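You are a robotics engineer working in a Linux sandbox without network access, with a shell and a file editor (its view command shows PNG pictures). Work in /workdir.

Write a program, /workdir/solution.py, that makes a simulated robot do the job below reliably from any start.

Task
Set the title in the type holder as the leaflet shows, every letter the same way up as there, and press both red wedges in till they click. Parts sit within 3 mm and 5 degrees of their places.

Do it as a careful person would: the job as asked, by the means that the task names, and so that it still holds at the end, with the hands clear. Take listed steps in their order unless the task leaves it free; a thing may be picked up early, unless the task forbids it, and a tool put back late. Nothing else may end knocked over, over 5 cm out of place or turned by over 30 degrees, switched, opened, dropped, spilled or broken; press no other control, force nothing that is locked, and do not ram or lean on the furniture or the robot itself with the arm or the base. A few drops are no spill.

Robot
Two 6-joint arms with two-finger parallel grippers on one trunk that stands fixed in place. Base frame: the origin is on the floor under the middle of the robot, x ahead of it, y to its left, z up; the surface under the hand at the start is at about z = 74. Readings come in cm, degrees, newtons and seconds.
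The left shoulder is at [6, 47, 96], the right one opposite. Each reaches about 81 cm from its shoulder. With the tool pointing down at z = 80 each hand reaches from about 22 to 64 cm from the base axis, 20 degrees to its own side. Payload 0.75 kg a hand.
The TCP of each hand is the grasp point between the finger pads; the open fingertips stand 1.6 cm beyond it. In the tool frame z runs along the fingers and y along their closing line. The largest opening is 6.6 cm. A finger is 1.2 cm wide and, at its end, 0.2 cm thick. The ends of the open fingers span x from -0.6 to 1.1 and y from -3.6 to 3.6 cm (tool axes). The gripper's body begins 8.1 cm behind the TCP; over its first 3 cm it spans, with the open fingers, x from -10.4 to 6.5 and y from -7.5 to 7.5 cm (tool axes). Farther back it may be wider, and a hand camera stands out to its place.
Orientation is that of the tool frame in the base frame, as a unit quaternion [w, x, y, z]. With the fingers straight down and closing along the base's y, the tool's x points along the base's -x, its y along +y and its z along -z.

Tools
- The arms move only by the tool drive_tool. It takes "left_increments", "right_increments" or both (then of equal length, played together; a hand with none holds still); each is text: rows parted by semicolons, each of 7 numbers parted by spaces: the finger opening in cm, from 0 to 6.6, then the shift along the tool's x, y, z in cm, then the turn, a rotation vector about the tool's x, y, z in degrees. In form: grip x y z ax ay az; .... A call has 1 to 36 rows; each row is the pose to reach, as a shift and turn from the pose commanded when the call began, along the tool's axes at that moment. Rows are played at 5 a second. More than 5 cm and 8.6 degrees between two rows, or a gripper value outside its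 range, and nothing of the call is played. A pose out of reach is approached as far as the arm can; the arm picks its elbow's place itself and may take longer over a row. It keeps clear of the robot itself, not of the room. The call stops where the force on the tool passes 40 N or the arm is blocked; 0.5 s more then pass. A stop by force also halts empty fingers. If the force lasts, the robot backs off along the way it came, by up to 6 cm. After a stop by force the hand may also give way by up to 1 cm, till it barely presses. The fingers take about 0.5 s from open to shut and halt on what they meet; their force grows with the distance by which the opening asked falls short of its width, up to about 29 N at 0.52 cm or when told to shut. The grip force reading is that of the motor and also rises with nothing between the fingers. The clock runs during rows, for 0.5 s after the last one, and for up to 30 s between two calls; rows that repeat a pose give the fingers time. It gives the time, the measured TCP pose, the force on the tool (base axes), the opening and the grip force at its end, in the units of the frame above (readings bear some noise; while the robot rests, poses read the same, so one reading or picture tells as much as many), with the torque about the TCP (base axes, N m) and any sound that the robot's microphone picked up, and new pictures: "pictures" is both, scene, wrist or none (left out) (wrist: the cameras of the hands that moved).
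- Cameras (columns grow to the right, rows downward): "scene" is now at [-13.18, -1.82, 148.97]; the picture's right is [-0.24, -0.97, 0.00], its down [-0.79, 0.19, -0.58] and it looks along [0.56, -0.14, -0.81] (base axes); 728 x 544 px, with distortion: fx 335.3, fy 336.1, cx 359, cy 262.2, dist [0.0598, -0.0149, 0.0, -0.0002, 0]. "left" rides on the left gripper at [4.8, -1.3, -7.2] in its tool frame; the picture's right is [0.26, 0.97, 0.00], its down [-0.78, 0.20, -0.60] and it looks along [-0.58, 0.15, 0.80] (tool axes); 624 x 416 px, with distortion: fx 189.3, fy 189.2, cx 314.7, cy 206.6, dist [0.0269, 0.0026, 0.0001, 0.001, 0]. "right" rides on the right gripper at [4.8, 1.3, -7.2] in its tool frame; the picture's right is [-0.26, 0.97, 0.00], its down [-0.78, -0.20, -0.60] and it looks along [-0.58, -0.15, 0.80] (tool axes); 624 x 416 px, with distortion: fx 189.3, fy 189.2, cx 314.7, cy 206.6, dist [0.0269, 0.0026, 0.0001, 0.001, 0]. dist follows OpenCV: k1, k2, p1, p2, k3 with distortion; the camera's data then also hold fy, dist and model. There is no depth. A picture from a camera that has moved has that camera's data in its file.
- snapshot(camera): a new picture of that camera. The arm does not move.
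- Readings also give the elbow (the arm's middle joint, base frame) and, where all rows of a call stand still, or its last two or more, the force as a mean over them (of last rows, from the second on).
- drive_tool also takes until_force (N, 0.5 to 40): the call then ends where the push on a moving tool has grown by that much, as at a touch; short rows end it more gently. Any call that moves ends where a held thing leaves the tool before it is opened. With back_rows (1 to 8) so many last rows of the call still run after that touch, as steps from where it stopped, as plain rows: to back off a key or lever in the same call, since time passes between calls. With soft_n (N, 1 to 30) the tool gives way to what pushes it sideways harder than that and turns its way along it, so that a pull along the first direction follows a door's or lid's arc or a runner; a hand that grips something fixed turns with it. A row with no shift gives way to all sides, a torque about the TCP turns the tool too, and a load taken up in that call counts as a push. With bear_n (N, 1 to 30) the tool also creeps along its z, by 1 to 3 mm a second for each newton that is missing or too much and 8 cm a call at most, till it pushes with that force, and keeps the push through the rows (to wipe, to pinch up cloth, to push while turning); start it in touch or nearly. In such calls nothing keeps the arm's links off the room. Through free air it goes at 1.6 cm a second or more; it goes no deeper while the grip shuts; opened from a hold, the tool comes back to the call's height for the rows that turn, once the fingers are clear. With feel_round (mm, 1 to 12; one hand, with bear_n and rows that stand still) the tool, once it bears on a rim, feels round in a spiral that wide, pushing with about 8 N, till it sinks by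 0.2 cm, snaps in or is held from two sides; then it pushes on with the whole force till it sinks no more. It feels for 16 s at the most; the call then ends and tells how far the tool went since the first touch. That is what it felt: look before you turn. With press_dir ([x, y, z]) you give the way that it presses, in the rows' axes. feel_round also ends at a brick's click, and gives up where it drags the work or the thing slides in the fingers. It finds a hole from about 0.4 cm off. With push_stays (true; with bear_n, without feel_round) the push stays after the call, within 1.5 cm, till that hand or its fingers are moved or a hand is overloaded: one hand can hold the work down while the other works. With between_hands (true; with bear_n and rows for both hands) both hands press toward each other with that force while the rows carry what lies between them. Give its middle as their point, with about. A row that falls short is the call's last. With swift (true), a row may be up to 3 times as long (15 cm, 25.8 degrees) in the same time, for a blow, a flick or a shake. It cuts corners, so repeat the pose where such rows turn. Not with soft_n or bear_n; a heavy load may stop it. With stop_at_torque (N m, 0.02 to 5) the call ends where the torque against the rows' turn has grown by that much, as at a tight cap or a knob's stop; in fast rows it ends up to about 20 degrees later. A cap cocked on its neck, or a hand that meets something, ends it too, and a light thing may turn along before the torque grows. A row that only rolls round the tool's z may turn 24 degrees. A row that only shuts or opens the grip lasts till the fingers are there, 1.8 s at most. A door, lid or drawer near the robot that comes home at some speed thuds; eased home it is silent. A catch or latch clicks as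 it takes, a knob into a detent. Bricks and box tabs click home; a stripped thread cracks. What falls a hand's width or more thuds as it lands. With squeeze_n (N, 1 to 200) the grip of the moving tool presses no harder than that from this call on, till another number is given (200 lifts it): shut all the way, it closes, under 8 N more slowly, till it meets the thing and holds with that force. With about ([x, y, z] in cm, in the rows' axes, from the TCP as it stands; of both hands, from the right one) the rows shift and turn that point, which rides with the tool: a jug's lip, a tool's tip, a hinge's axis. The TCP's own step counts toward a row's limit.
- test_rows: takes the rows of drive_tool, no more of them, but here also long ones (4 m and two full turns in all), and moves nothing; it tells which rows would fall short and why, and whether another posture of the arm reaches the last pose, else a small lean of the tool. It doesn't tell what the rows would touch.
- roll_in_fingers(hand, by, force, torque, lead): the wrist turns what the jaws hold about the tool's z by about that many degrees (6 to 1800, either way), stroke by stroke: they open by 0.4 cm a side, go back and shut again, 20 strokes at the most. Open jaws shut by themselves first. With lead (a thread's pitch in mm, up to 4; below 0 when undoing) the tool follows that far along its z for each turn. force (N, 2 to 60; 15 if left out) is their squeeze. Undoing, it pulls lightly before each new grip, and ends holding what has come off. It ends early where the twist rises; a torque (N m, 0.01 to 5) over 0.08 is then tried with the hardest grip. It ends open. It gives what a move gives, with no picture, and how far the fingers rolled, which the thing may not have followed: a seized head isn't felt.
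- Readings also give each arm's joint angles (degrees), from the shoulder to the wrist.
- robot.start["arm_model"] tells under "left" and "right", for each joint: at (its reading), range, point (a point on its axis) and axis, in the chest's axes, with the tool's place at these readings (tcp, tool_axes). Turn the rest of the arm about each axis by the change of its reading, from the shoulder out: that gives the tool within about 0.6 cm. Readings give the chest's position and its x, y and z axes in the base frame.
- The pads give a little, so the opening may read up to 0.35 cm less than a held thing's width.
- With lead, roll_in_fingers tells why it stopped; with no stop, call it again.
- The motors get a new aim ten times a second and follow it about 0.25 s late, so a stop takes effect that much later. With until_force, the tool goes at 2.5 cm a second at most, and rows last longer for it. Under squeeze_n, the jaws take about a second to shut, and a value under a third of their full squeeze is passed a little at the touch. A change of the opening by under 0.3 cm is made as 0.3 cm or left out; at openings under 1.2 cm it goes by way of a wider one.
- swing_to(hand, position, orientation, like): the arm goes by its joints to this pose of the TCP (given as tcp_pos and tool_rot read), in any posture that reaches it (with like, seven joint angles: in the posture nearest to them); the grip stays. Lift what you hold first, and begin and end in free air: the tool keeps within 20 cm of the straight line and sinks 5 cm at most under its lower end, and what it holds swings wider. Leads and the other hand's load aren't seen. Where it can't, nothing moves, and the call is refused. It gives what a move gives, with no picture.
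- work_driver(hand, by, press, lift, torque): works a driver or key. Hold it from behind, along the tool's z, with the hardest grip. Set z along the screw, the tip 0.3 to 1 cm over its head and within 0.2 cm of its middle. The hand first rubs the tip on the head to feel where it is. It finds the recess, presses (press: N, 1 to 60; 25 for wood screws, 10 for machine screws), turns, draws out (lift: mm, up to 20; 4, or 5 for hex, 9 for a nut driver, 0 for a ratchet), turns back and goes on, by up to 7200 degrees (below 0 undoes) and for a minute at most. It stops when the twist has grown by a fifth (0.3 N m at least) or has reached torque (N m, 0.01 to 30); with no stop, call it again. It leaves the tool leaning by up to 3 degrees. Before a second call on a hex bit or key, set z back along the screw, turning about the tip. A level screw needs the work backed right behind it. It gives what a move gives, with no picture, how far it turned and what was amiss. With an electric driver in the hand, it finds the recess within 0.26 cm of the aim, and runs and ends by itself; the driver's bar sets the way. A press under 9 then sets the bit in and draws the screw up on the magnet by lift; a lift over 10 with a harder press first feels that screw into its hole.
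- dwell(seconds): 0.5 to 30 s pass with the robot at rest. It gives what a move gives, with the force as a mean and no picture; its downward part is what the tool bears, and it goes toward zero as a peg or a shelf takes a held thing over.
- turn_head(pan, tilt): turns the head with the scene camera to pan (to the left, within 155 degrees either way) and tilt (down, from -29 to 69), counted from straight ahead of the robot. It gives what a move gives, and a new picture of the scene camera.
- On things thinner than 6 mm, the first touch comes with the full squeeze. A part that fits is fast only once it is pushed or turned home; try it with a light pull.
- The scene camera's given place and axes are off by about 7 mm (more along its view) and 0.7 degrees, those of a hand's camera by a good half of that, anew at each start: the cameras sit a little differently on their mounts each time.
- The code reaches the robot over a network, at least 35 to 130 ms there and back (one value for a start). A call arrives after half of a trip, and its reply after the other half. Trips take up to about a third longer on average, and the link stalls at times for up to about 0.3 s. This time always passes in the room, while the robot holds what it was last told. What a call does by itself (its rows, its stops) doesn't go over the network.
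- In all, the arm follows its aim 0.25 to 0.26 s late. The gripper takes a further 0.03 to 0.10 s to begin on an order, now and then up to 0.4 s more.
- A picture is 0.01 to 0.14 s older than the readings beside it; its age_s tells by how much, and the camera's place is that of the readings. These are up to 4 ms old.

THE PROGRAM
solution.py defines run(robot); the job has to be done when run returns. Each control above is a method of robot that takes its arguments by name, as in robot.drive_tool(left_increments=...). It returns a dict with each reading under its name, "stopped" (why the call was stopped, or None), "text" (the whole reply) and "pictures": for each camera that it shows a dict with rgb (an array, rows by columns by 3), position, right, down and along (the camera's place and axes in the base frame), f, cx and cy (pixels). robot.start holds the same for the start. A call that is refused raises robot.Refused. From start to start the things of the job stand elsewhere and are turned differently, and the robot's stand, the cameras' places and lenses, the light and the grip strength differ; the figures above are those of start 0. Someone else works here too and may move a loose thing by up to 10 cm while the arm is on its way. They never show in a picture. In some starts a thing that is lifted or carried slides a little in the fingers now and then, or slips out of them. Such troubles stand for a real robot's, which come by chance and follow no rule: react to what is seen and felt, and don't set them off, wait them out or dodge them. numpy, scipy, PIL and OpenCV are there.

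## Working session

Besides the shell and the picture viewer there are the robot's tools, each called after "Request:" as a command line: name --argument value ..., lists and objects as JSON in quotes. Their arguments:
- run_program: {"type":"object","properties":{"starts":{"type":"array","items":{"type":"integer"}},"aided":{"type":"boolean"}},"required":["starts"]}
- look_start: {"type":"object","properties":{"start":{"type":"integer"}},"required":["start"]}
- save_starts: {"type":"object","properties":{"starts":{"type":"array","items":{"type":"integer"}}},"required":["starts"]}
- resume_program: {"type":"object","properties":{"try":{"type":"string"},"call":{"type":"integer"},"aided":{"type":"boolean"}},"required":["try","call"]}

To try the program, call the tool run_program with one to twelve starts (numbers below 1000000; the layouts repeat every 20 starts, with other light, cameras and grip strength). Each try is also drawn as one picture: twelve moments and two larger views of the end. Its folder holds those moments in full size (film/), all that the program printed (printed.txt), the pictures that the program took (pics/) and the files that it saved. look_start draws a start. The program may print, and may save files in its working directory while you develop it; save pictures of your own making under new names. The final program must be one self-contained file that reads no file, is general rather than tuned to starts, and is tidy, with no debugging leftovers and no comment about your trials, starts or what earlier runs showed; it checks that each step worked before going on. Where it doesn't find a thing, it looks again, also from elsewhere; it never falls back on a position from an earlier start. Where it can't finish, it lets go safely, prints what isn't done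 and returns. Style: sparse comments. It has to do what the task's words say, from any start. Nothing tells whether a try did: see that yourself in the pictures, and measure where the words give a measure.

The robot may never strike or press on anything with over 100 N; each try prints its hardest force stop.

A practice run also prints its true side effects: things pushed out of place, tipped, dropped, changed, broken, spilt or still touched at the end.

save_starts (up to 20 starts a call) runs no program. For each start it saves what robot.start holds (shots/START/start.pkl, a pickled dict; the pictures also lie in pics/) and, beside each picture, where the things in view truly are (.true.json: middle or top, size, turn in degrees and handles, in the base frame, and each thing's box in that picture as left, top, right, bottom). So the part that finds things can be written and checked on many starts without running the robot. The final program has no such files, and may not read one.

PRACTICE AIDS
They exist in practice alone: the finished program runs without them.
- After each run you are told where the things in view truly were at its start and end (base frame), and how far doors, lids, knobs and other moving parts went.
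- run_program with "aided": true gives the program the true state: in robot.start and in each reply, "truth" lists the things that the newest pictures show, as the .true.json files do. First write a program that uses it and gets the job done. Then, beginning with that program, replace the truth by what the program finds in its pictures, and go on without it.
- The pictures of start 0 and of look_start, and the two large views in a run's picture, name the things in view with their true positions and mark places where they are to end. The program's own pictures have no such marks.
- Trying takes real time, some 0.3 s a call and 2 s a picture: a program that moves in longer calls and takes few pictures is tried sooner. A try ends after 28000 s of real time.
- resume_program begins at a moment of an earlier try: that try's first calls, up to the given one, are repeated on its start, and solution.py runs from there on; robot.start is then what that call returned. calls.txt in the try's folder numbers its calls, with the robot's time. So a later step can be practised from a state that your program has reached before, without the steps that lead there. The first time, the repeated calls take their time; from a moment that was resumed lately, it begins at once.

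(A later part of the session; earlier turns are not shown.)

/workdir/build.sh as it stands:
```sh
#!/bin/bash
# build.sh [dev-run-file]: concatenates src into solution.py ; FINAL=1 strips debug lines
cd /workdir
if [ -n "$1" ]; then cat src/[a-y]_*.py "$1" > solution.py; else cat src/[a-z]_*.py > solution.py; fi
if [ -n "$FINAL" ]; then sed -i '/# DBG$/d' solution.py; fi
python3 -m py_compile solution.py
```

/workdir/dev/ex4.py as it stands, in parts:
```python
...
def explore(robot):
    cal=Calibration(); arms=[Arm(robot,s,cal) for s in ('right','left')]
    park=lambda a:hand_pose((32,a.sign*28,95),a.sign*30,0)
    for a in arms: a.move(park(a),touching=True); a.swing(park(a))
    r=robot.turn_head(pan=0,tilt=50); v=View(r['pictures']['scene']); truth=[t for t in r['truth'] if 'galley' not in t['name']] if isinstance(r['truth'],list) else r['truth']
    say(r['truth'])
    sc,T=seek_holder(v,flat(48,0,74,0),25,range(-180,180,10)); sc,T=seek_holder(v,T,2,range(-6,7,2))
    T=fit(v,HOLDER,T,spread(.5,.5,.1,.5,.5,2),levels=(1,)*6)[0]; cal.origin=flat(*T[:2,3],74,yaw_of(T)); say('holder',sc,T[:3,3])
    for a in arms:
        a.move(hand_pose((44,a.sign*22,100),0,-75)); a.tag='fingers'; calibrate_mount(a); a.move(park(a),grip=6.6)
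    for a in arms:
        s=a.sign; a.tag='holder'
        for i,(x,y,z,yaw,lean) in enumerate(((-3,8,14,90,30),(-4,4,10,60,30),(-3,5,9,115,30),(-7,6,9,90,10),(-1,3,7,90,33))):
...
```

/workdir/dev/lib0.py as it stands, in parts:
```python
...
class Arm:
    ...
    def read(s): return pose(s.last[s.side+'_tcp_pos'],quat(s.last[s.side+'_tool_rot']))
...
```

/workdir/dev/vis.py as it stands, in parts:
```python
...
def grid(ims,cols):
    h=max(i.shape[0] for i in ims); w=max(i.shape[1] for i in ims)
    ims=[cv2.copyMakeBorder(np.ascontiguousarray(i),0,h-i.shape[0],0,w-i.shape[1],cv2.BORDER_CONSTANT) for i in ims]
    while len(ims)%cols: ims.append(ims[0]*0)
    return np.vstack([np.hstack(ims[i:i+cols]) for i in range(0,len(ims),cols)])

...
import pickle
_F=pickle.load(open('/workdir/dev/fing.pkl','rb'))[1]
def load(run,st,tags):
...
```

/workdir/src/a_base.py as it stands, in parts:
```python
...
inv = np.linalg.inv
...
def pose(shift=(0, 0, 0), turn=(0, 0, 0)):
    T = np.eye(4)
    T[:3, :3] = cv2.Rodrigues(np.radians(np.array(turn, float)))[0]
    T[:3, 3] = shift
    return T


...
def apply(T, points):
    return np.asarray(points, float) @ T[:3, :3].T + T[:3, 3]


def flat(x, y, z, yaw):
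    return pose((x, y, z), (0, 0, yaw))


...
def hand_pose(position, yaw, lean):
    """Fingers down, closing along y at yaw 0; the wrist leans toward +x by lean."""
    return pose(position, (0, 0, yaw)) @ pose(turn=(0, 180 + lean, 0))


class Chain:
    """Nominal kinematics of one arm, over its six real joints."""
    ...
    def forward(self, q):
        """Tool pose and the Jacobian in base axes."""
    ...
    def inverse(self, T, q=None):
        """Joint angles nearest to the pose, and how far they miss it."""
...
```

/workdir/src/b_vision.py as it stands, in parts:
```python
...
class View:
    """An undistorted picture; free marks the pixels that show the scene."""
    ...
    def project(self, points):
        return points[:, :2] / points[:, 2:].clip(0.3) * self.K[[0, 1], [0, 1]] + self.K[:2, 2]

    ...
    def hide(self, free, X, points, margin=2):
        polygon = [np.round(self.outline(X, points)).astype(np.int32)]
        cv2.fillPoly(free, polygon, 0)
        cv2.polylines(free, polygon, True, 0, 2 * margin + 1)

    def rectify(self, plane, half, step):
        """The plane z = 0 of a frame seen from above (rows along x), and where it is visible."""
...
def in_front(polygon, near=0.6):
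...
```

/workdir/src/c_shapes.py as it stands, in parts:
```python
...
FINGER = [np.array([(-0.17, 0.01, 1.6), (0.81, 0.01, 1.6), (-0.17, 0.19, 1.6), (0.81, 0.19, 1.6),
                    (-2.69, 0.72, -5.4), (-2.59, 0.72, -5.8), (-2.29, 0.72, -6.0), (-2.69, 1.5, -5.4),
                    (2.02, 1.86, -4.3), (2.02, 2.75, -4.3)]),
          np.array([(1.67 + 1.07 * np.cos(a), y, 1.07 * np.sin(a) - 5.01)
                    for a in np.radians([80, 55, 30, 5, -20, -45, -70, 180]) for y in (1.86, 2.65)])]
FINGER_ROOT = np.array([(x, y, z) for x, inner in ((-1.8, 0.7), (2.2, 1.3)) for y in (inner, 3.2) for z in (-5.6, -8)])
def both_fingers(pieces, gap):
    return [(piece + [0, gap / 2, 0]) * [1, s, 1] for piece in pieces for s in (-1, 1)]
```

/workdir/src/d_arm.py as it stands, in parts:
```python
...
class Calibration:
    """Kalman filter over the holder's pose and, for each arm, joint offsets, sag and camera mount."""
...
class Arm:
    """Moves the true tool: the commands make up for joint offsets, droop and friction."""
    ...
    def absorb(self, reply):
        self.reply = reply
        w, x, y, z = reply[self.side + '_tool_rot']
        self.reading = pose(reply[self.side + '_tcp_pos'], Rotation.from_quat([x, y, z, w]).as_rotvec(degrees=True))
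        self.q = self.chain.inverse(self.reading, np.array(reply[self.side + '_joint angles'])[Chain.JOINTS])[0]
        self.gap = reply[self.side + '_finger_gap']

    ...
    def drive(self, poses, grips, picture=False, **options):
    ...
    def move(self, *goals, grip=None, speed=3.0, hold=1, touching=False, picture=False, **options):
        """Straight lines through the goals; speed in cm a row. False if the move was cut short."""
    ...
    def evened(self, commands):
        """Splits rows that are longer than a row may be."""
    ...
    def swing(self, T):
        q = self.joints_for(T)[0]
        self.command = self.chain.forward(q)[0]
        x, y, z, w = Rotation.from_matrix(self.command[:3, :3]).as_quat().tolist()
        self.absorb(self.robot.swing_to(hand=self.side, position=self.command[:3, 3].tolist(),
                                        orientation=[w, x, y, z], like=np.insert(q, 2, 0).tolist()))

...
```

```bash
cd /workdir; cut -c1-170 runs/005_start0/log.txt | sed -n '1,62p'
```

```text
   mv r t2 [ 32. -28.  95.] err [0.24 0.1  0.76] 1.5 dq [-0.07 -0.94 -0.47 -0.06  0.03 -0.5 ] F [2.4, 3.1, 0.3] g 6.59
   mv l t6 [32. 28. 95.] err [ 0.37 -0.3   0.74] 1.5 dq [ 0.14 -0.57 -0.85 -0.17 -0.03  0.22] F [1.9, -2.8, 0.1] g 6.59
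[{'name': 'brass letter', 'centre': [35.1, -27.0, 76.0], 'size': [1.7, 2.5, 2.3], 'yaw': -79.0, 'tilt': 0, 'foot_top_z': [74.8, 77.1]}, {'name': 'brass letter', 'centre':
holder 0.8283722 [48.6  -3.16 73.86]
   mv r t13 [ 44. -22. 100.] err [-0.06  0.09 -0.26] 0.4 dq [ 0.18  0.32 -0.1   0.42  0.02 -0.27] F [-0.2, -0.3, 1.1] g 6.59
mount right [ 0.27  0.26 -0.04  0.21 -0.04  0.31] 0.88 1029
   mv r t21 [ 32. -28.  95.] err [-0.02 -0.02 -0.13] 0.4 dq [ 0.08  0.16  0.09 -0.15 -0.06  0.41] F [-3.1, -1.8, -0.5] g 6.59
   mv l t26 [ 44.  22. 100.] err [-0.04 -0.02 -0.17] 0.3 dq [-0.02  0.05  0.13 -0.02 -0.27  0.13] F [-0.5, -0.9, 1.6] g 6.59
mount left [-0.07  0.12  0.17 -0.16  0.05  0.19] 0.95 971
   mv l t34 [32. 28. 95.] err [-0.09  0.   -0.25] 0.9 dq [ 0.09  0.61 -0.19  0.02  0.48 -0.12] F [-2.6, 1.0, -0.6] g 6.59
   mv r t38 [ 45.58 -11.15  88.  ] err [ 0.12 -0.1   0.36] 0.4 dq [-0.12 -0.44  0.04 -0.17 -0.02  0.28] F [-3.3, -3.2, -0.1] g 6.59
seek 0.82770413
fit [ 2.26 -0.5   0.41  1.23  0.08 -2.05] [0.4 0.4 0.7 3.  3.  2. ] 0.78
   x [ 1.22 -0.59 -0.04  0.    0.    0.34] [ 0.57 -0.05  0.32 -1.    0.91 -1.09]
   mv r t41 [45.83 -7.76 83.96] err [ 0.07 -0.16  0.03] 0.3 dq [-0.19 -0.09  0.12  0.03  0.08 -0.45] F [-6.4, -3.2, 0.0] g 6.59
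fit [-0.02 -0.    0.06 -0.11 -0.21  0.04] [0.23 0.21 0.25 0.71 0.52 0.32] 0.81
   x [ 1.13 -0.6  -0.1   0.   -0.    0.36] [ 0.54 -0.13  0.53 -0.84  0.79 -1.26]
   mv r t45 [46.75 -8.78 82.9 ] err [-0.06  0.03 -0.05] 0.2 dq [ 0.1  -0.04  0.21  0.06 -0.32 -0.14] F [4.7, 2.9, -1.7] g 6.59
fit [ 0.   -0.11 -0.07 -0.02 -0.03 -0.16] [0.18 0.2  0.22 0.57 0.42 0.31] 0.74
   x [ 1.19 -0.63 -0.06 -0.   -0.    0.11] [ 0.58 -0.12  0.46 -1.04  0.78 -0.9 ]
   mv r t48 [42.78 -9.79 82.94] err [ 0.19 -0.05  0.1 ] 0.4 dq [-0.08 -0.06 -0.12 -0.32 -0.08 -0.  ] F [-3.2, -3.5, 1.0] g 6.59
fit [-0.02  0.04 -0.01  0.06  0.37  0.13] [0.18 0.17 0.19 0.34 0.37 0.31] 0.86
   x [ 1.21 -0.61  0.04 -0.    0.    0.11] [ 0.62 -0.25  0.43 -1.12  0.88 -0.74]
   mv r t50 [48.81 -6.77 81.04] err [-0.02  0.22  0.15] 0.6 dq [ 0.04  0.15 -0.47  0.43  0.44  0.15] F [-5.1, -1.9, 0.9] g 6.59
fit [-0.    0.01  0.06 -0.3  -0.09 -0.  ] [0.17 0.15 0.19 0.29 0.36 0.29] 0.7
   x [ 1.23 -0.58  0.08 -0.    0.    0.06] [ 0.6  -0.35  0.35 -1.06  0.9  -0.73]
   mv r t52 [52.03 -5.75 81.08] err [ 0.09 -0.14 -0.1 ] 0.2 dq [-0.11  0.12 -0.13 -0.25  0.1   0.18] F [-6.4, -3.2, 0.8] g 6.59
   mv r t53 [52.03 -5.75 81.08] err [-0.07  0.09 -0.09] 0.3 dq [ 0.16  0.15 -0.21 -0.29  0.08  0.14] F [4.6, 3.2, -1.8] g 6.59
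   mv r t54 [52.03 -5.75 81.08] err [-0.17 -0.03 -0.28] 0.3 dq [ 0.01  0.05  0.5   0.37 -0.26 -0.35] F [3.2, 1.8, -1.5] g 6.59
   mv r t56 [52.03 -5.75 81.08] err [0.01 0.02 0.12] 0.1 dq [ 0.01 -0.03 -0.21 -0.13  0.24  0.08] F [-1.6, -0.5, -0.9] g 6.59
   mv r t57 [52.03 -5.75 81.08] err [-0.02  0.02 -0.07] 0.3 dq [ 0.02  0.05  0.05  0.1  -0.1  -0.38] F [2.0, 1.5, 0.9] g 6.59
down
   mv r t58 [52.03 -5.75 79.58] err [-0.2  -0.11 -0.09] 0.2 dq [-0.02 -0.31  0.8   0.28 -0.23 -0.34] F [-3.0, -1.4, 2.1] g 6.59
   mv r t60 [52.03 -5.75 78.58] err [-0.18 -0.09 -0.04] 0.6 dq [-0.02 -0.09  0.21 -0.01  0.37  0.32] F [-4.8, -3.4, 0.6] g 6.59
dwell [-0.15 -0.07 -0.03]
   mv r t64 [52.03 -5.75 81.08] err [ 0.03 -0.05 -0.1 ] 0.3 dq [ 0.01 -0.12  0.43 -0.02 -0.56 -0.17] F [1.5, 1.2, -2.3] g 6.59
   mv r t65 [47.62 -8.74 81.08] err [ 0.1  -0.05 -0.06] 0.1 dq [-0.14  0.17 -0.17  0.12  0.1  -0.22] F [4.6, 3.3, -1.5] g 6.59
   mv r t66 [47.62 -8.74 81.08] err [-0.04 -0.16 -0.09] 0.3 dq [-0.03 -0.22  0.56 -0.06 -0.47 -0.06] F [4.5, 2.1, -1.5] g 6.59
   mv r t68 [47.62 -8.74 81.08] err [-0.17 -0.01  0.03] 0.7 dq [-0.01 -0.18  0.34  0.39  0.11  0.28] F [-4.4, -3.2, 1.9] g 6.59
   mv r t69 [47.62 -8.74 81.08] err [ 0.08 -0.02  0.01] 0.3 dq [ 0.04  0.03 -0.2  -0.53  0.01  0.49] F [-4.3, -2.8, -0.2] g 6.59
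   mv r t70 [47.62 -8.74 81.08] err [-0.02 -0.05 -0.08] 0.3 dq [ 0.01  0.02  0.07 -0.18 -0.05 -0.1 ] F [4.8, 3.0, -3.2] g 6.59
down
   mv r t72 [47.62 -8.74 79.58] err [-0.19 -0.05 -0.33] 0.6 dq [ 0.01  0.35 -0.03 -0.01  0.32 -0.11] F [-2.6, -2.0, 1.0] g 6.59
   mv r t73 [47.62 -8.74 78.58] err [-0.01 -0.08  0.05] 0.2 dq [-0.02 -0.12  0.03 -0.35  0.15  0.3 ] F [-3.2, -2.0, 0.6] g 6.59
dwell [ 0.01 -0.06  0.02]
   mv r t77 [47.62 -8.74 81.08] err [0.15 0.18 0.17] 0.4 dq [-0.03  0.2  -0.64  0.22  0.36  0.17] F [-0.4, -0.5, -3.5] g 6.59
   mv r t79 [52.02 -9.25 81.08] err [ 0.21 -0.05  0.06] 0.2 dq [-0.13  0.14 -0.39 -0.09  0.07 -0.09] F [-5.5, -3.0, 1.3] g 6.59
   mv r t80 [52.02 -9.25 81.08] err [ 0.1  -0.07 -0.04] 0.2 dq [-0.1   0.12 -0.17 -0.07  0.05  0.21] F [5.9, 2.3, -2.1] g 6.59
   mv r t81 [52.02 -9.25 81.08] err [-0.09  0.05 -0.01] 0.3 dq [ 0.09 -0.22  0.52  0.27 -0.5  -0.13] F [5.7, 3.3, -3.4] g 6.59
   mv r t82 [52.02 -9.25 81.08] err [-0.09 -0.03 -0.06] 0.2 dq [ 0.09 -0.24  0.58 -0.01 -0.51 -0.15] F [-2.5, -0.3, 1.1] g 6.59
   mv r t83 [52.02 -9.25 81.08] err [-0.05 -0.01  0.01] 0.3 dq [ 0.1  -0.18  0.26 -0.26 -0.24  0.23] F [-4.9, -2.9, 0.8] g 6.59
down
   mv r t85 [52.02 -9.25 79.58] err [0.04 0.09 0.2 ] 0.1 dq [ 0.09 -0.08 -0.32 -0.33  0.22  0.51] F [-4.3, -2.2, 0.5] g 6.59
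   mv r t87 [52.02 -9.25 78.58] err [-0.02  0.07 -0.03] 0.2 dq [ 0.06  0.18 -0.31 -0.09  0.26  0.  ] F [1.1, 1.5, 2.0] g 6.59
dwell [-0.05  0.05 -0.11]
   mv r t91 [52.02 -9.25 81.08] err [-0.29 -0.12 -0.26] 0.9 dq [ 0.03  0.13  0.12 -0.27  0.57  0.28] F [0.6, 1.0, -2.9] g 6.59
lag [[0.004357740280497485, 0.0, 0.34261683434950196], [-0.46800222555560966, 1.0190960261751667, 0.8467303779798994], [0.0988487692581097, 0.2408238499355668, 0.47506329
   mv r t92 [51.73 -9.37 84.82] err [ 0.26  0.15 -0.08] 0.5 dq [-0.01  0.47 -0.65  0.14 -0.22 -0.28] F [-0.1, -0.6, -2.7] g 6.59
   mv r t96 [ 35.1 -27.   82.5] err [-0.09  0.09  0.18] 0.5 dq [ 0.27 -0.53  0.36  0.21 -0.35 -0.11] F [2.9, 0.7, -1.7] g 4.48
   mv r t98 [ 35.1 -27.   82.5] err [-0.27 -0.08 -0.49] 1.0 dq [-0.01  0.79  0.1  -0.01  0.07  0.08] F [-2.8, -0.7, 1.0] g 4.48
   mv r t101 [ 44.5 -19.1  82.5] err [-0.02 -0.05  0.1 ] 0.2 dq [-0.07 -0.17  0.08 -0.01  0.11  0.2 ] F [-3.8, -1.8, 0.9] g 4.48
   mv r t104 [ 44.5 -19.1  82.5] err [-0.05 -0.09 -0.17] 0.4 dq [-0.16  0.13  0.24  0.29 -0.09 -0.18] F [-4.0, -1.9, 1.1] g 4.48
```

```bash
cd /workdir && cat > dev/ex5.py <<'E'
def run(robot):
    cal=Calibration(); a=Arm(robot,'right',cal); D=[]
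    G=hand_pose((49,-7,85),-90,32); a.move(G,touching=True); a.swing(G)
    q0=a.chain.inverse(G)[0]; u=np.array([1,1,1,1,1,1.])*[.5,1,1,.6,.6,.6]
    def go(qs,tag):
        a.drive([a.chain.forward(q)[0] for q in qs],[6.6]*len(qs)); D.append((tag,qs[-1],a.q,np.array(a.reply['right_joint angles'])[Chain.JOINTS],a.reply['time_s']))
    go([q0-u,q0-2*u],'init')
    for s in np.r_[np.arange(-2,2,.15),np.arange(2,-2,-.15)]: go([q0+s*u],'ramp')
    for k in range(3):
        for s0,s1 in ((-2,1.5),(1.5,-1.5)):
            go([q0+s*u for s in np.linspace(s0,s1,(4,8,16)[k])],'step%d'%k)
            for i in range(3): go([q0+s1*u],'hold')
    rng=np.random.default_rng(0); d=np.array([.3,.8,.5,.2,.15,.3])
    for k in range(12):
        q=q0+rng.normal(size=6)*.7; n=(6,10)[k%2]
        go([q+d*(-1)**i*m for i,m in enumerate(np.linspace(2.2,.8,n)) for _ in range(1+k//6)]+[q],'dither')
    pickle.dump(D,open('d.pkl','wb'))
E
./build.sh dev/ex5.py
```

```text
(no output)
```

Request:
run_program --starts '[0]' --aided true

```text
start 0: the program crashed; ended at 79 s after 82 calls; force stops 0; side effects: none; picture: runs/006_start0/film.png
truly, at the start (base frame, cm): brass letter middle [35.1, -27.0, 76.0], turned -79.0 degrees; brass letter middle [47.5, 19.2, 76.0], turned -101.0 degrees; brass letter middle [44.5, -19.1, 76.0], turned 9.0 degrees; brass letter middle [51.2, 12.0, 76.0], turned -110.0 degrees; brass letter middle [40.8, 14.7, 76.0], turned -105.0 degrees; brass letter middle [39.2, -20.1, 76.0], turned -76.0 degrees; type spacer middle [46.0, 13.4, 75.7], turned 169.0 degrees; brass letter middle [34.0, -21.1, 76.0], turned -77.0 degrees; brass letter middle [52.7, 17.8, 76.0], turned -105.0 degrees; brass letter middle [45.6, -25.0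, 76.0], turned -74.0 degrees; brass letter middle [40.3, -26.0, 76.0], turned 13.0 degrees; type spacer middle [42.3, 20.5, 75.7], turned -105.0 degrees; locking wedge middle [57.8, 16.5, 76.4], turned -109.0 degrees; locking wedge middle [50.9, -24.0, 76.4], turned -79.0 degrees; type galley middle [42.4, -22.5, 74.4], turned -79.0 degrees; type galley middle [49.3, 15.6, 74.4], turned -105.0 degrees
truly, at the end (base frame, cm): brass letter middle [35.1, -27.0, 76.0], turned -79.0 degrees; brass letter middle [47.5, 19.2, 76.0], turned -101.0 degrees; brass letter middle [44.5, -19.1, 76.0], turned 9.0 degrees; brass letter middle [51.2, 12.0, 76.0], turned -110.0 degrees; brass letter middle [40.8, 14.7, 76.0], turned -105.0 degrees; brass letter middle [39.2, -20.1, 76.0], turned -76.0 degrees; type spacer middle [46.0, 13.4, 75.7], turned 169.0 degrees; brass letter middle [34.0, -21.1, 76.0], turned -77.0 degrees; brass letter middle [52.7, 17.8, 76.0], turned -105.0 degrees; brass letter middle [45.6, -25.0, 76.0], turned -74.0 degrees; brass letter middle [40.3, -26.0, 76.0], turned 13.0 degrees; type spacer middle [42.3, 20.5, 75.7], turned -105.0 degrees; locking wedge middle [57.8, 16.5, 76.4], turned -109.0 degrees; locking wedge middle [50.9, -24.0, 76.4], turned -79.0 degrees; type galley middle [42.4, -22.5, 74.4], turned -79.0 degrees; type galley middle [49.3, 15.6, 74.4], turned -105.0 degrees
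Traceback (most recent call last):
  File "solution.py", line 651, in run
    go([q+d*(-1)**i*m for i,m in enumerate(np.linspace(2.2,.8,n)) for _ in range(1+k//6)]+[q],'dither')
    ~~^^^^^^^^^^^^^^^^^^^^^^^^^^^^^^^^^^^^^^^^^^^^^^^^^^^^^^^^^^^^^^^^^^^^^^^^^^^^^^^^^^^^^^^^^^^^^^^^^
  File "solution.py", line 641, in go
    a.drive([a.chain.forward(q)[0] for q in qs],[6.6]*len(qs)); D.append((tag,qs[-1],a.q,np.array(a.reply['right_joint angles'])[Chain.JOINTS],a.reply['time_s']))
    ~~~~~~~^^^^^^^^^^^^^^^^^^^^^^^^^^^^^^^^^^^^^^^^^^^^^^^^^^^
  File "solution.py", line 470, in drive
    self.absorb(self.robot.drive_tool(**{self.side + '_increments': ';'.join(rows)}, **options))
                ~~~~~~~~~~~~~~~~~~~~~^^^^^^^^^^^^^^^^^^^^^^^^^^^^^^^^^^^^^^^^^^^^^^^^^^^^^^^^^^
Refused: row 1 steps farther than a row can; nothing moved
```

```bash
cd /workdir && cat > dev/plot.py <<'E'
import cv2,numpy as np
def plot(series,w=520,h=260,title=''):
    im=np.full((h,w,3),255,np.uint8); X=np.concatenate([s[0] for s in series]); Y=np.concatenate([s[1] for s in series])
    x0,x1,y0,y1=X.min(),X.max()+1e-9,Y.min(),Y.max()+1e-9
    for (x,y),c in zip(series,[(200,0,0),(0,0,200),(0,140,0),(0,0,0)]*3):
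        P=np.c_[10+(np.array(x)-x0)/(x1-x0)*(w-20),h-10-(np.array(y)-y0)/(y1-y0)*(h-30)].astype(np.int32)
        cv2.polylines(im,[P],False,c,1,cv2.LINE_AA)
        for p in P: cv2.circle(im,tuple(p.tolist()),2,c,-1)
    return cv2.putText(im,'%s x %.2f..%.2f y %.2f..%.2f'%(title,x0,x1,y0,y1),(5,14),0,.45,(0,0,0))
E
python3 - <<'E'
import sys,pickle; sys.path.insert(0,'dev'); from plot import *; from vis import grid
np.set_printoptions(suppress=True,precision=2,linewidth=200)
D=pickle.load(open('runs/006_start0/d.pkl','rb'))
R=[d for d in D if d[0]=='ramp']; c=np.array([d[1] for d in R]); q=np.array([d[2] for d in R]); j=np.array([d[3] for d in R])
cv2.imwrite('v/a.png',grid([plot([(c[:,k],q[:,k]),(c[:,k],j[:,k])],400,260,'j%d'%k) for k in range(6)],3))
for d in D:
    if d[0]!='ramp': print(d[0],d[2]-d[1],d[4])
E
```

```text
Traceback (most recent call last):
  File "<stdin>", line 3, in <module>
FileNotFoundError: [Errno 2] No such file or directory: 'runs/006_start0/d.pkl'
```

View /workdir/v/a.png

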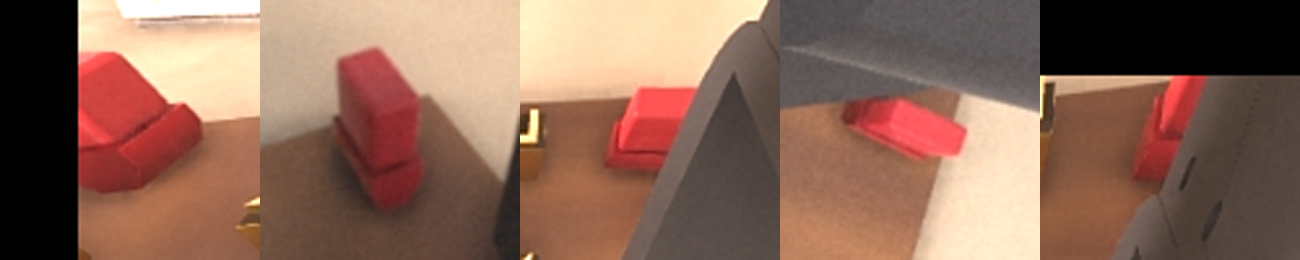

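```bash
cd /workdir && python3 - <<'E'
s=open('dev/ex5.py').read()
s=s.replace("a.drive([a.chain.forward(q)[0] for q in qs],[6.6]*len(qs))","P=a.evened([a.chain.forward(q)[0] for q in qs]); a.drive(P,[6.6]*len(P))").replace("np.linspace(2.2,.8,n)","np.linspace(1.7,.8,n)")
open('dev/ex5.py','w').write(s)
E
./build.sh dev/ex5.py
```

```text
(no output)
```

Request:
run_program --starts '[0]' --aided true

```text
start 0: the program ran to its end; ended at 118 s after 93 calls; force stops 0; side effects: none; picture: runs/007_start0/film.png
truly, at the start (base frame, cm): brass letter middle [35.1, -27.0, 76.0], turned -79.0 degrees; brass letter middle [47.5, 19.2, 76.0], turned -101.0 degrees; brass letter middle [44.5, -19.1, 76.0], turned 9.0 degrees; brass letter middle [51.2, 12.0, 76.0], turned -110.0 degrees; brass letter middle [40.8, 14.7, 76.0], turned -105.0 degrees; brass letter middle [39.2, -20.1, 76.0], turned -76.0 degrees; type spacer middle [46.0, 13.4, 75.7], turned 169.0 degrees; brass letter middle [34.0, -21.1, 76.0], turned -77.0 degrees; brass letter middle [52.7, 17.8, 76.0], turned -105.0 degrees; brass letter middle [45.6, -25.0, 76.0], turned -74.0 degrees; brass letter middle [40.3, -26.0, 76.0], turned 13.0 degrees; type spacer middle [42.3, 20.5, 75.7], turned -105.0 degrees; locking wedge middle [57.8, 16.5, 76.4], turned -109.0 degrees; locking wedge middle [50.9, -24.0, 76.4], turned -79.0 degrees; type galley middle [42.4, -22.5, 74.4], turned -79.0 degrees; type galley middle [49.3, 15.6, 74.4], turned -105.0 degrees
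truly, at the end (base frame, cm): brass letter middle [35.1, -27.0, 76.0], turned -79.0 degrees; brass letter middle [47.5, 19.2, 76.0], turned -101.0 degrees; brass letter middle [44.5, -19.1, 76.0], turned 9.0 degrees; brass letter middle [51.2, 12.0, 76.0], turned -110.0 degrees; brass letter middle [40.8, 14.7, 76.0], turned -105.0 degrees; brass letter middle [39.2, -20.1, 76.0], turned -76.0 degrees; type spacer middle [46.0, 13.4, 75.7], turned 169.0 degrees; brass letter middle [34.0, -21.1, 76.0], turned -77.0 degrees; brass letter middle [52.7, 17.8, 76.0], turned -105.0 degrees; brass letter middle [45.6, -25.0, 76.0], turned -74.0 degrees; brass letter middle [40.3, -26.0, 76.0], turned 13.0 degrees; type spacer middle [42.3, 20.5, 75.7], turned -105.0 degrees; locking wedge middle [57.8, 16.5, 76.4], turned -109.0 degrees; locking wedge middle [50.9, -24.0, 76.4], turned -79.0 degrees; type galley middle [42.4, -22.5, 74.4], turned -79.0 degrees; type galley middle [49.3, 15.6, 74.4], turned -105.0 degrees
```

```bash
cd /workdir && python3 - <<'E'
import sys,pickle; sys.path.insert(0,'dev'); from plot import *; from vis import grid
np.set_printoptions(suppress=True,precision=2,linewidth=200)
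D=pickle.load(open('runs/007_start0/d.pkl','rb'))
R=[d for d in D if d[0]=='ramp']; c=np.array([d[1] for d in R]); q=np.array([d[2] for d in R]); j=np.array([d[3] for d in R])
cv2.imwrite('v/a.png',grid([plot([(c[:,k],q[:,k]),(c[:,k],j[:,k])],400,260,'j%d'%k) for k in range(6)],3))
for d in D:
    if d[0]!='ramp': print(d[0],d[2]-d[1])
E
```

```text
init [ 0.29  2.2   0.82 -0.01  0.39  0.32]
step0 [-0.22  0.86 -0.59 -0.7   0.24  0.14]
hold [-0.22  0.76 -0.31 -0.57 -0.05  0.11]
hold [-0.24  0.87 -0.46 -0.52  0.19 -0.03]
hold [-0.23  0.87 -0.39 -0.49  0.12 -0.08]
step0 [ 0.51  2.31  0.86 -0.18 -0.02  0.55]
hold [ 0.49  2.27  0.82 -0.17 -0.15  0.34]
hold [ 0.44  2.29  0.75 -0.06 -0.03  0.28]
hold [ 0.47  2.19  0.83 -0.13 -0.18  0.3 ]
step1 [-0.42  0.41  0.2  -0.29 -0.13 -0.31]
hold [-0.44  0.5   0.11 -0.24  0.04 -0.31]
hold [-0.4   0.44  0.22 -0.34 -0.08 -0.26]
hold [-0.35  0.48  0.18 -0.35 -0.1  -0.2 ]
step1 [ 0.32  2.13  1.06 -0.12  0.34  0.25]
hold [ 0.32  2.1   1.03 -0.2   0.24  0.28]
hold [0.26 2.07 1.06 0.   0.22 0.1 ]
hold [ 0.23  2.09  0.93 -0.06  0.35  0.09]
step2 [-0.31  0.51  0.13 -0.14 -0.18 -0.21]
hold [-0.29  0.55  0.09 -0.21 -0.1  -0.13]
hold [-0.28  0.5   0.23 -0.17 -0.17 -0.19]
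hold [-0.27  0.55  0.16 -0.25 -0.06 -0.09]
step2 [ 0.39  2.09  0.87 -0.34  0.26  0.23]
hold [ 0.36  2.05  0.92 -0.27  0.17  0.12]
hold [ 0.37  2.02  0.86 -0.43  0.19  0.25]
hold [ 0.37  2.04  0.77 -0.46  0.25  0.3 ]
dither [-0.19  1.03  1.01  0.09 -0.18 -0.4 ]
dither [-0.08  0.89  1.54  0.38 -0.5  -0.69]
dither [-0.14  1.44  0.09 -0.21  0.04 -0.01]
dither [ 0.15  1.06  0.81  0.07 -0.18 -0.07]
dither [-0.09  1.53  0.85 -0.27  0.21 -0.17]
dither [ 0.11  1.65 -0.08 -0.38  0.14  0.27]
dither [ 0.07  0.86  0.48 -0.47  0.42  0.21]
dither [-0.25  1.57 -0.05 -0.43  0.49  0.06]
dither [-0.11  0.95  1.42 -0.11 -0.24 -0.16]
dither [ 0.01  1.46  0.63 -0.06 -0.16 -0.39]
dither [ 0.08  1.58  0.63 -0.28  0.01 -0.07]
dither [ 0.09  1.34  0.82 -0.35 -0.36  0.22]
```

View /workdir/v/a.png

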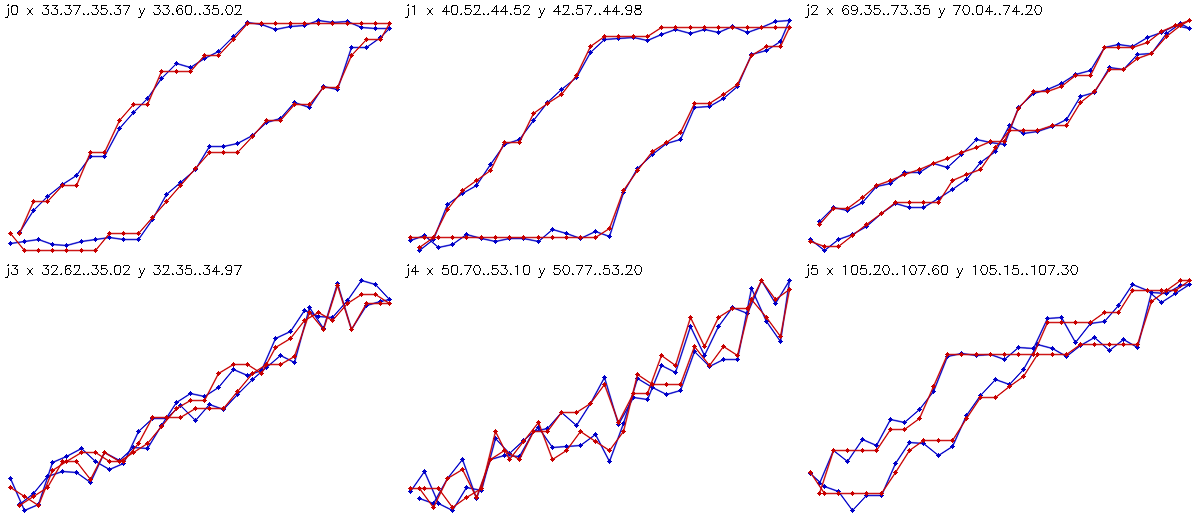

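```bash
cd /workdir
cat > dev/env.py <<'E'
import sys,glob
sys.path.insert(0,'/workdir/dev')
for _f in sorted(glob.glob('/workdir/src/[a-y]_*.py')): exec(compile(open(_f).read(),_f,'exec'))
def say(*a): print(*a)
def grid(ims,cols):
    h=max(i.shape[0] for i in ims); w=max(i.shape[1] for i in ims)
    ims=[cv2.copyMakeBorder(np.ascontiguousarray(i),0,h-i.shape[0],0,w-i.shape[1],cv2.BORDER_CONSTANT) for i in ims]
    while len(ims)%cols: ims.append(ims[0]*0)
    return np.vstack([np.hstack(ims[i:i+cols]) for i in range(0,len(ims),cols)])
def bgr(a,sc=1,gain=1): return cv2.resize((a*gain).clip(0,255).astype(np.uint8)[...,::-1],None,fx=sc,fy=sc,interpolation=cv2.INTER_CUBIC)
def shots(run):
    out=[]
    for s in pickle.load(open(glob.glob(f'/workdir/runs/{run}*')[0]+'/shots.pkl','rb')):
        v=View(s['reply']['pictures'][s['side']]); v.__dict__.update(s); v.whole=v.free.copy()
        if s['side']!='scene':
            v.gap=s['reply'][s['side']+'_finger_gap']
            for piece in both_fingers([FINGER[0],np.vstack([FINGER[0][4:],FINGER[1],FINGER_ROOT])],v.gap): v.hide(v.free,inv(v.mount),piece)
        out.append(v)
    return out
def overlay(view,faces,T,img,sc,col=(0,255,0),off=(0,0)):
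    X=inv(view.camera)@T; eye=inv(X)[:3,3]
    for P,n,key in faces:
        if (eye-P[0])@n<=0: continue
        C=in_front(apply(X,P))
        if len(C)>2: cv2.polylines(img,[np.round(((view.project(C)-off+.5)*sc-.5)*16).astype(np.int32)],True,col,1,cv2.LINE_AA,4)
    return img
def around(view,T,r,sc,gain=1):
    u,v=view.project(apply(inv(view.camera)@T,[[0,0,0]]))[0].round().astype(int)
    im=cv2.copyMakeBorder(view.img,400,400,400,400,0)[v+400-r:v+400+r,u+400-r:u+400+r]
    return bgr(im,sc,gain),(u-r,v-r)
def label(im,t): return cv2.putText(np.ascontiguousarray(im),str(t),(3,14),0,.45,(0,255,255))
E
cat > dev/t1.py <<'E'
exec(open('dev/env.py').read())
V=[v for v in shots('005') if isinstance(v.tag,dict)]; ims=[]
for i,v in enumerate(V):
    t=v.tag
    if 'letter' in t['name']:
        img,seen=v.rectify(flat(*t['centre'][:2],77.1,t['yaw']+90)@pose(turn=(0,0,180)),(2.4,2.4),.02); ims.append(label(bgr(img),'%d %s'%(i,t['size'][0])))
cv2.imwrite('v/a.png',grid(ims[:20],6))
ims=[]
for i,v in enumerate(V):
    t=v.tag
    if 'letter' not in t['name']: ims.append(label(around(v,pose(t['centre']),50,2.4,1.3)[0][::-1,::-1],i))
cv2.imwrite('v/b.png',grid(ims,6))
E
python3 dev/t1.py
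```

```text
(no output)
```

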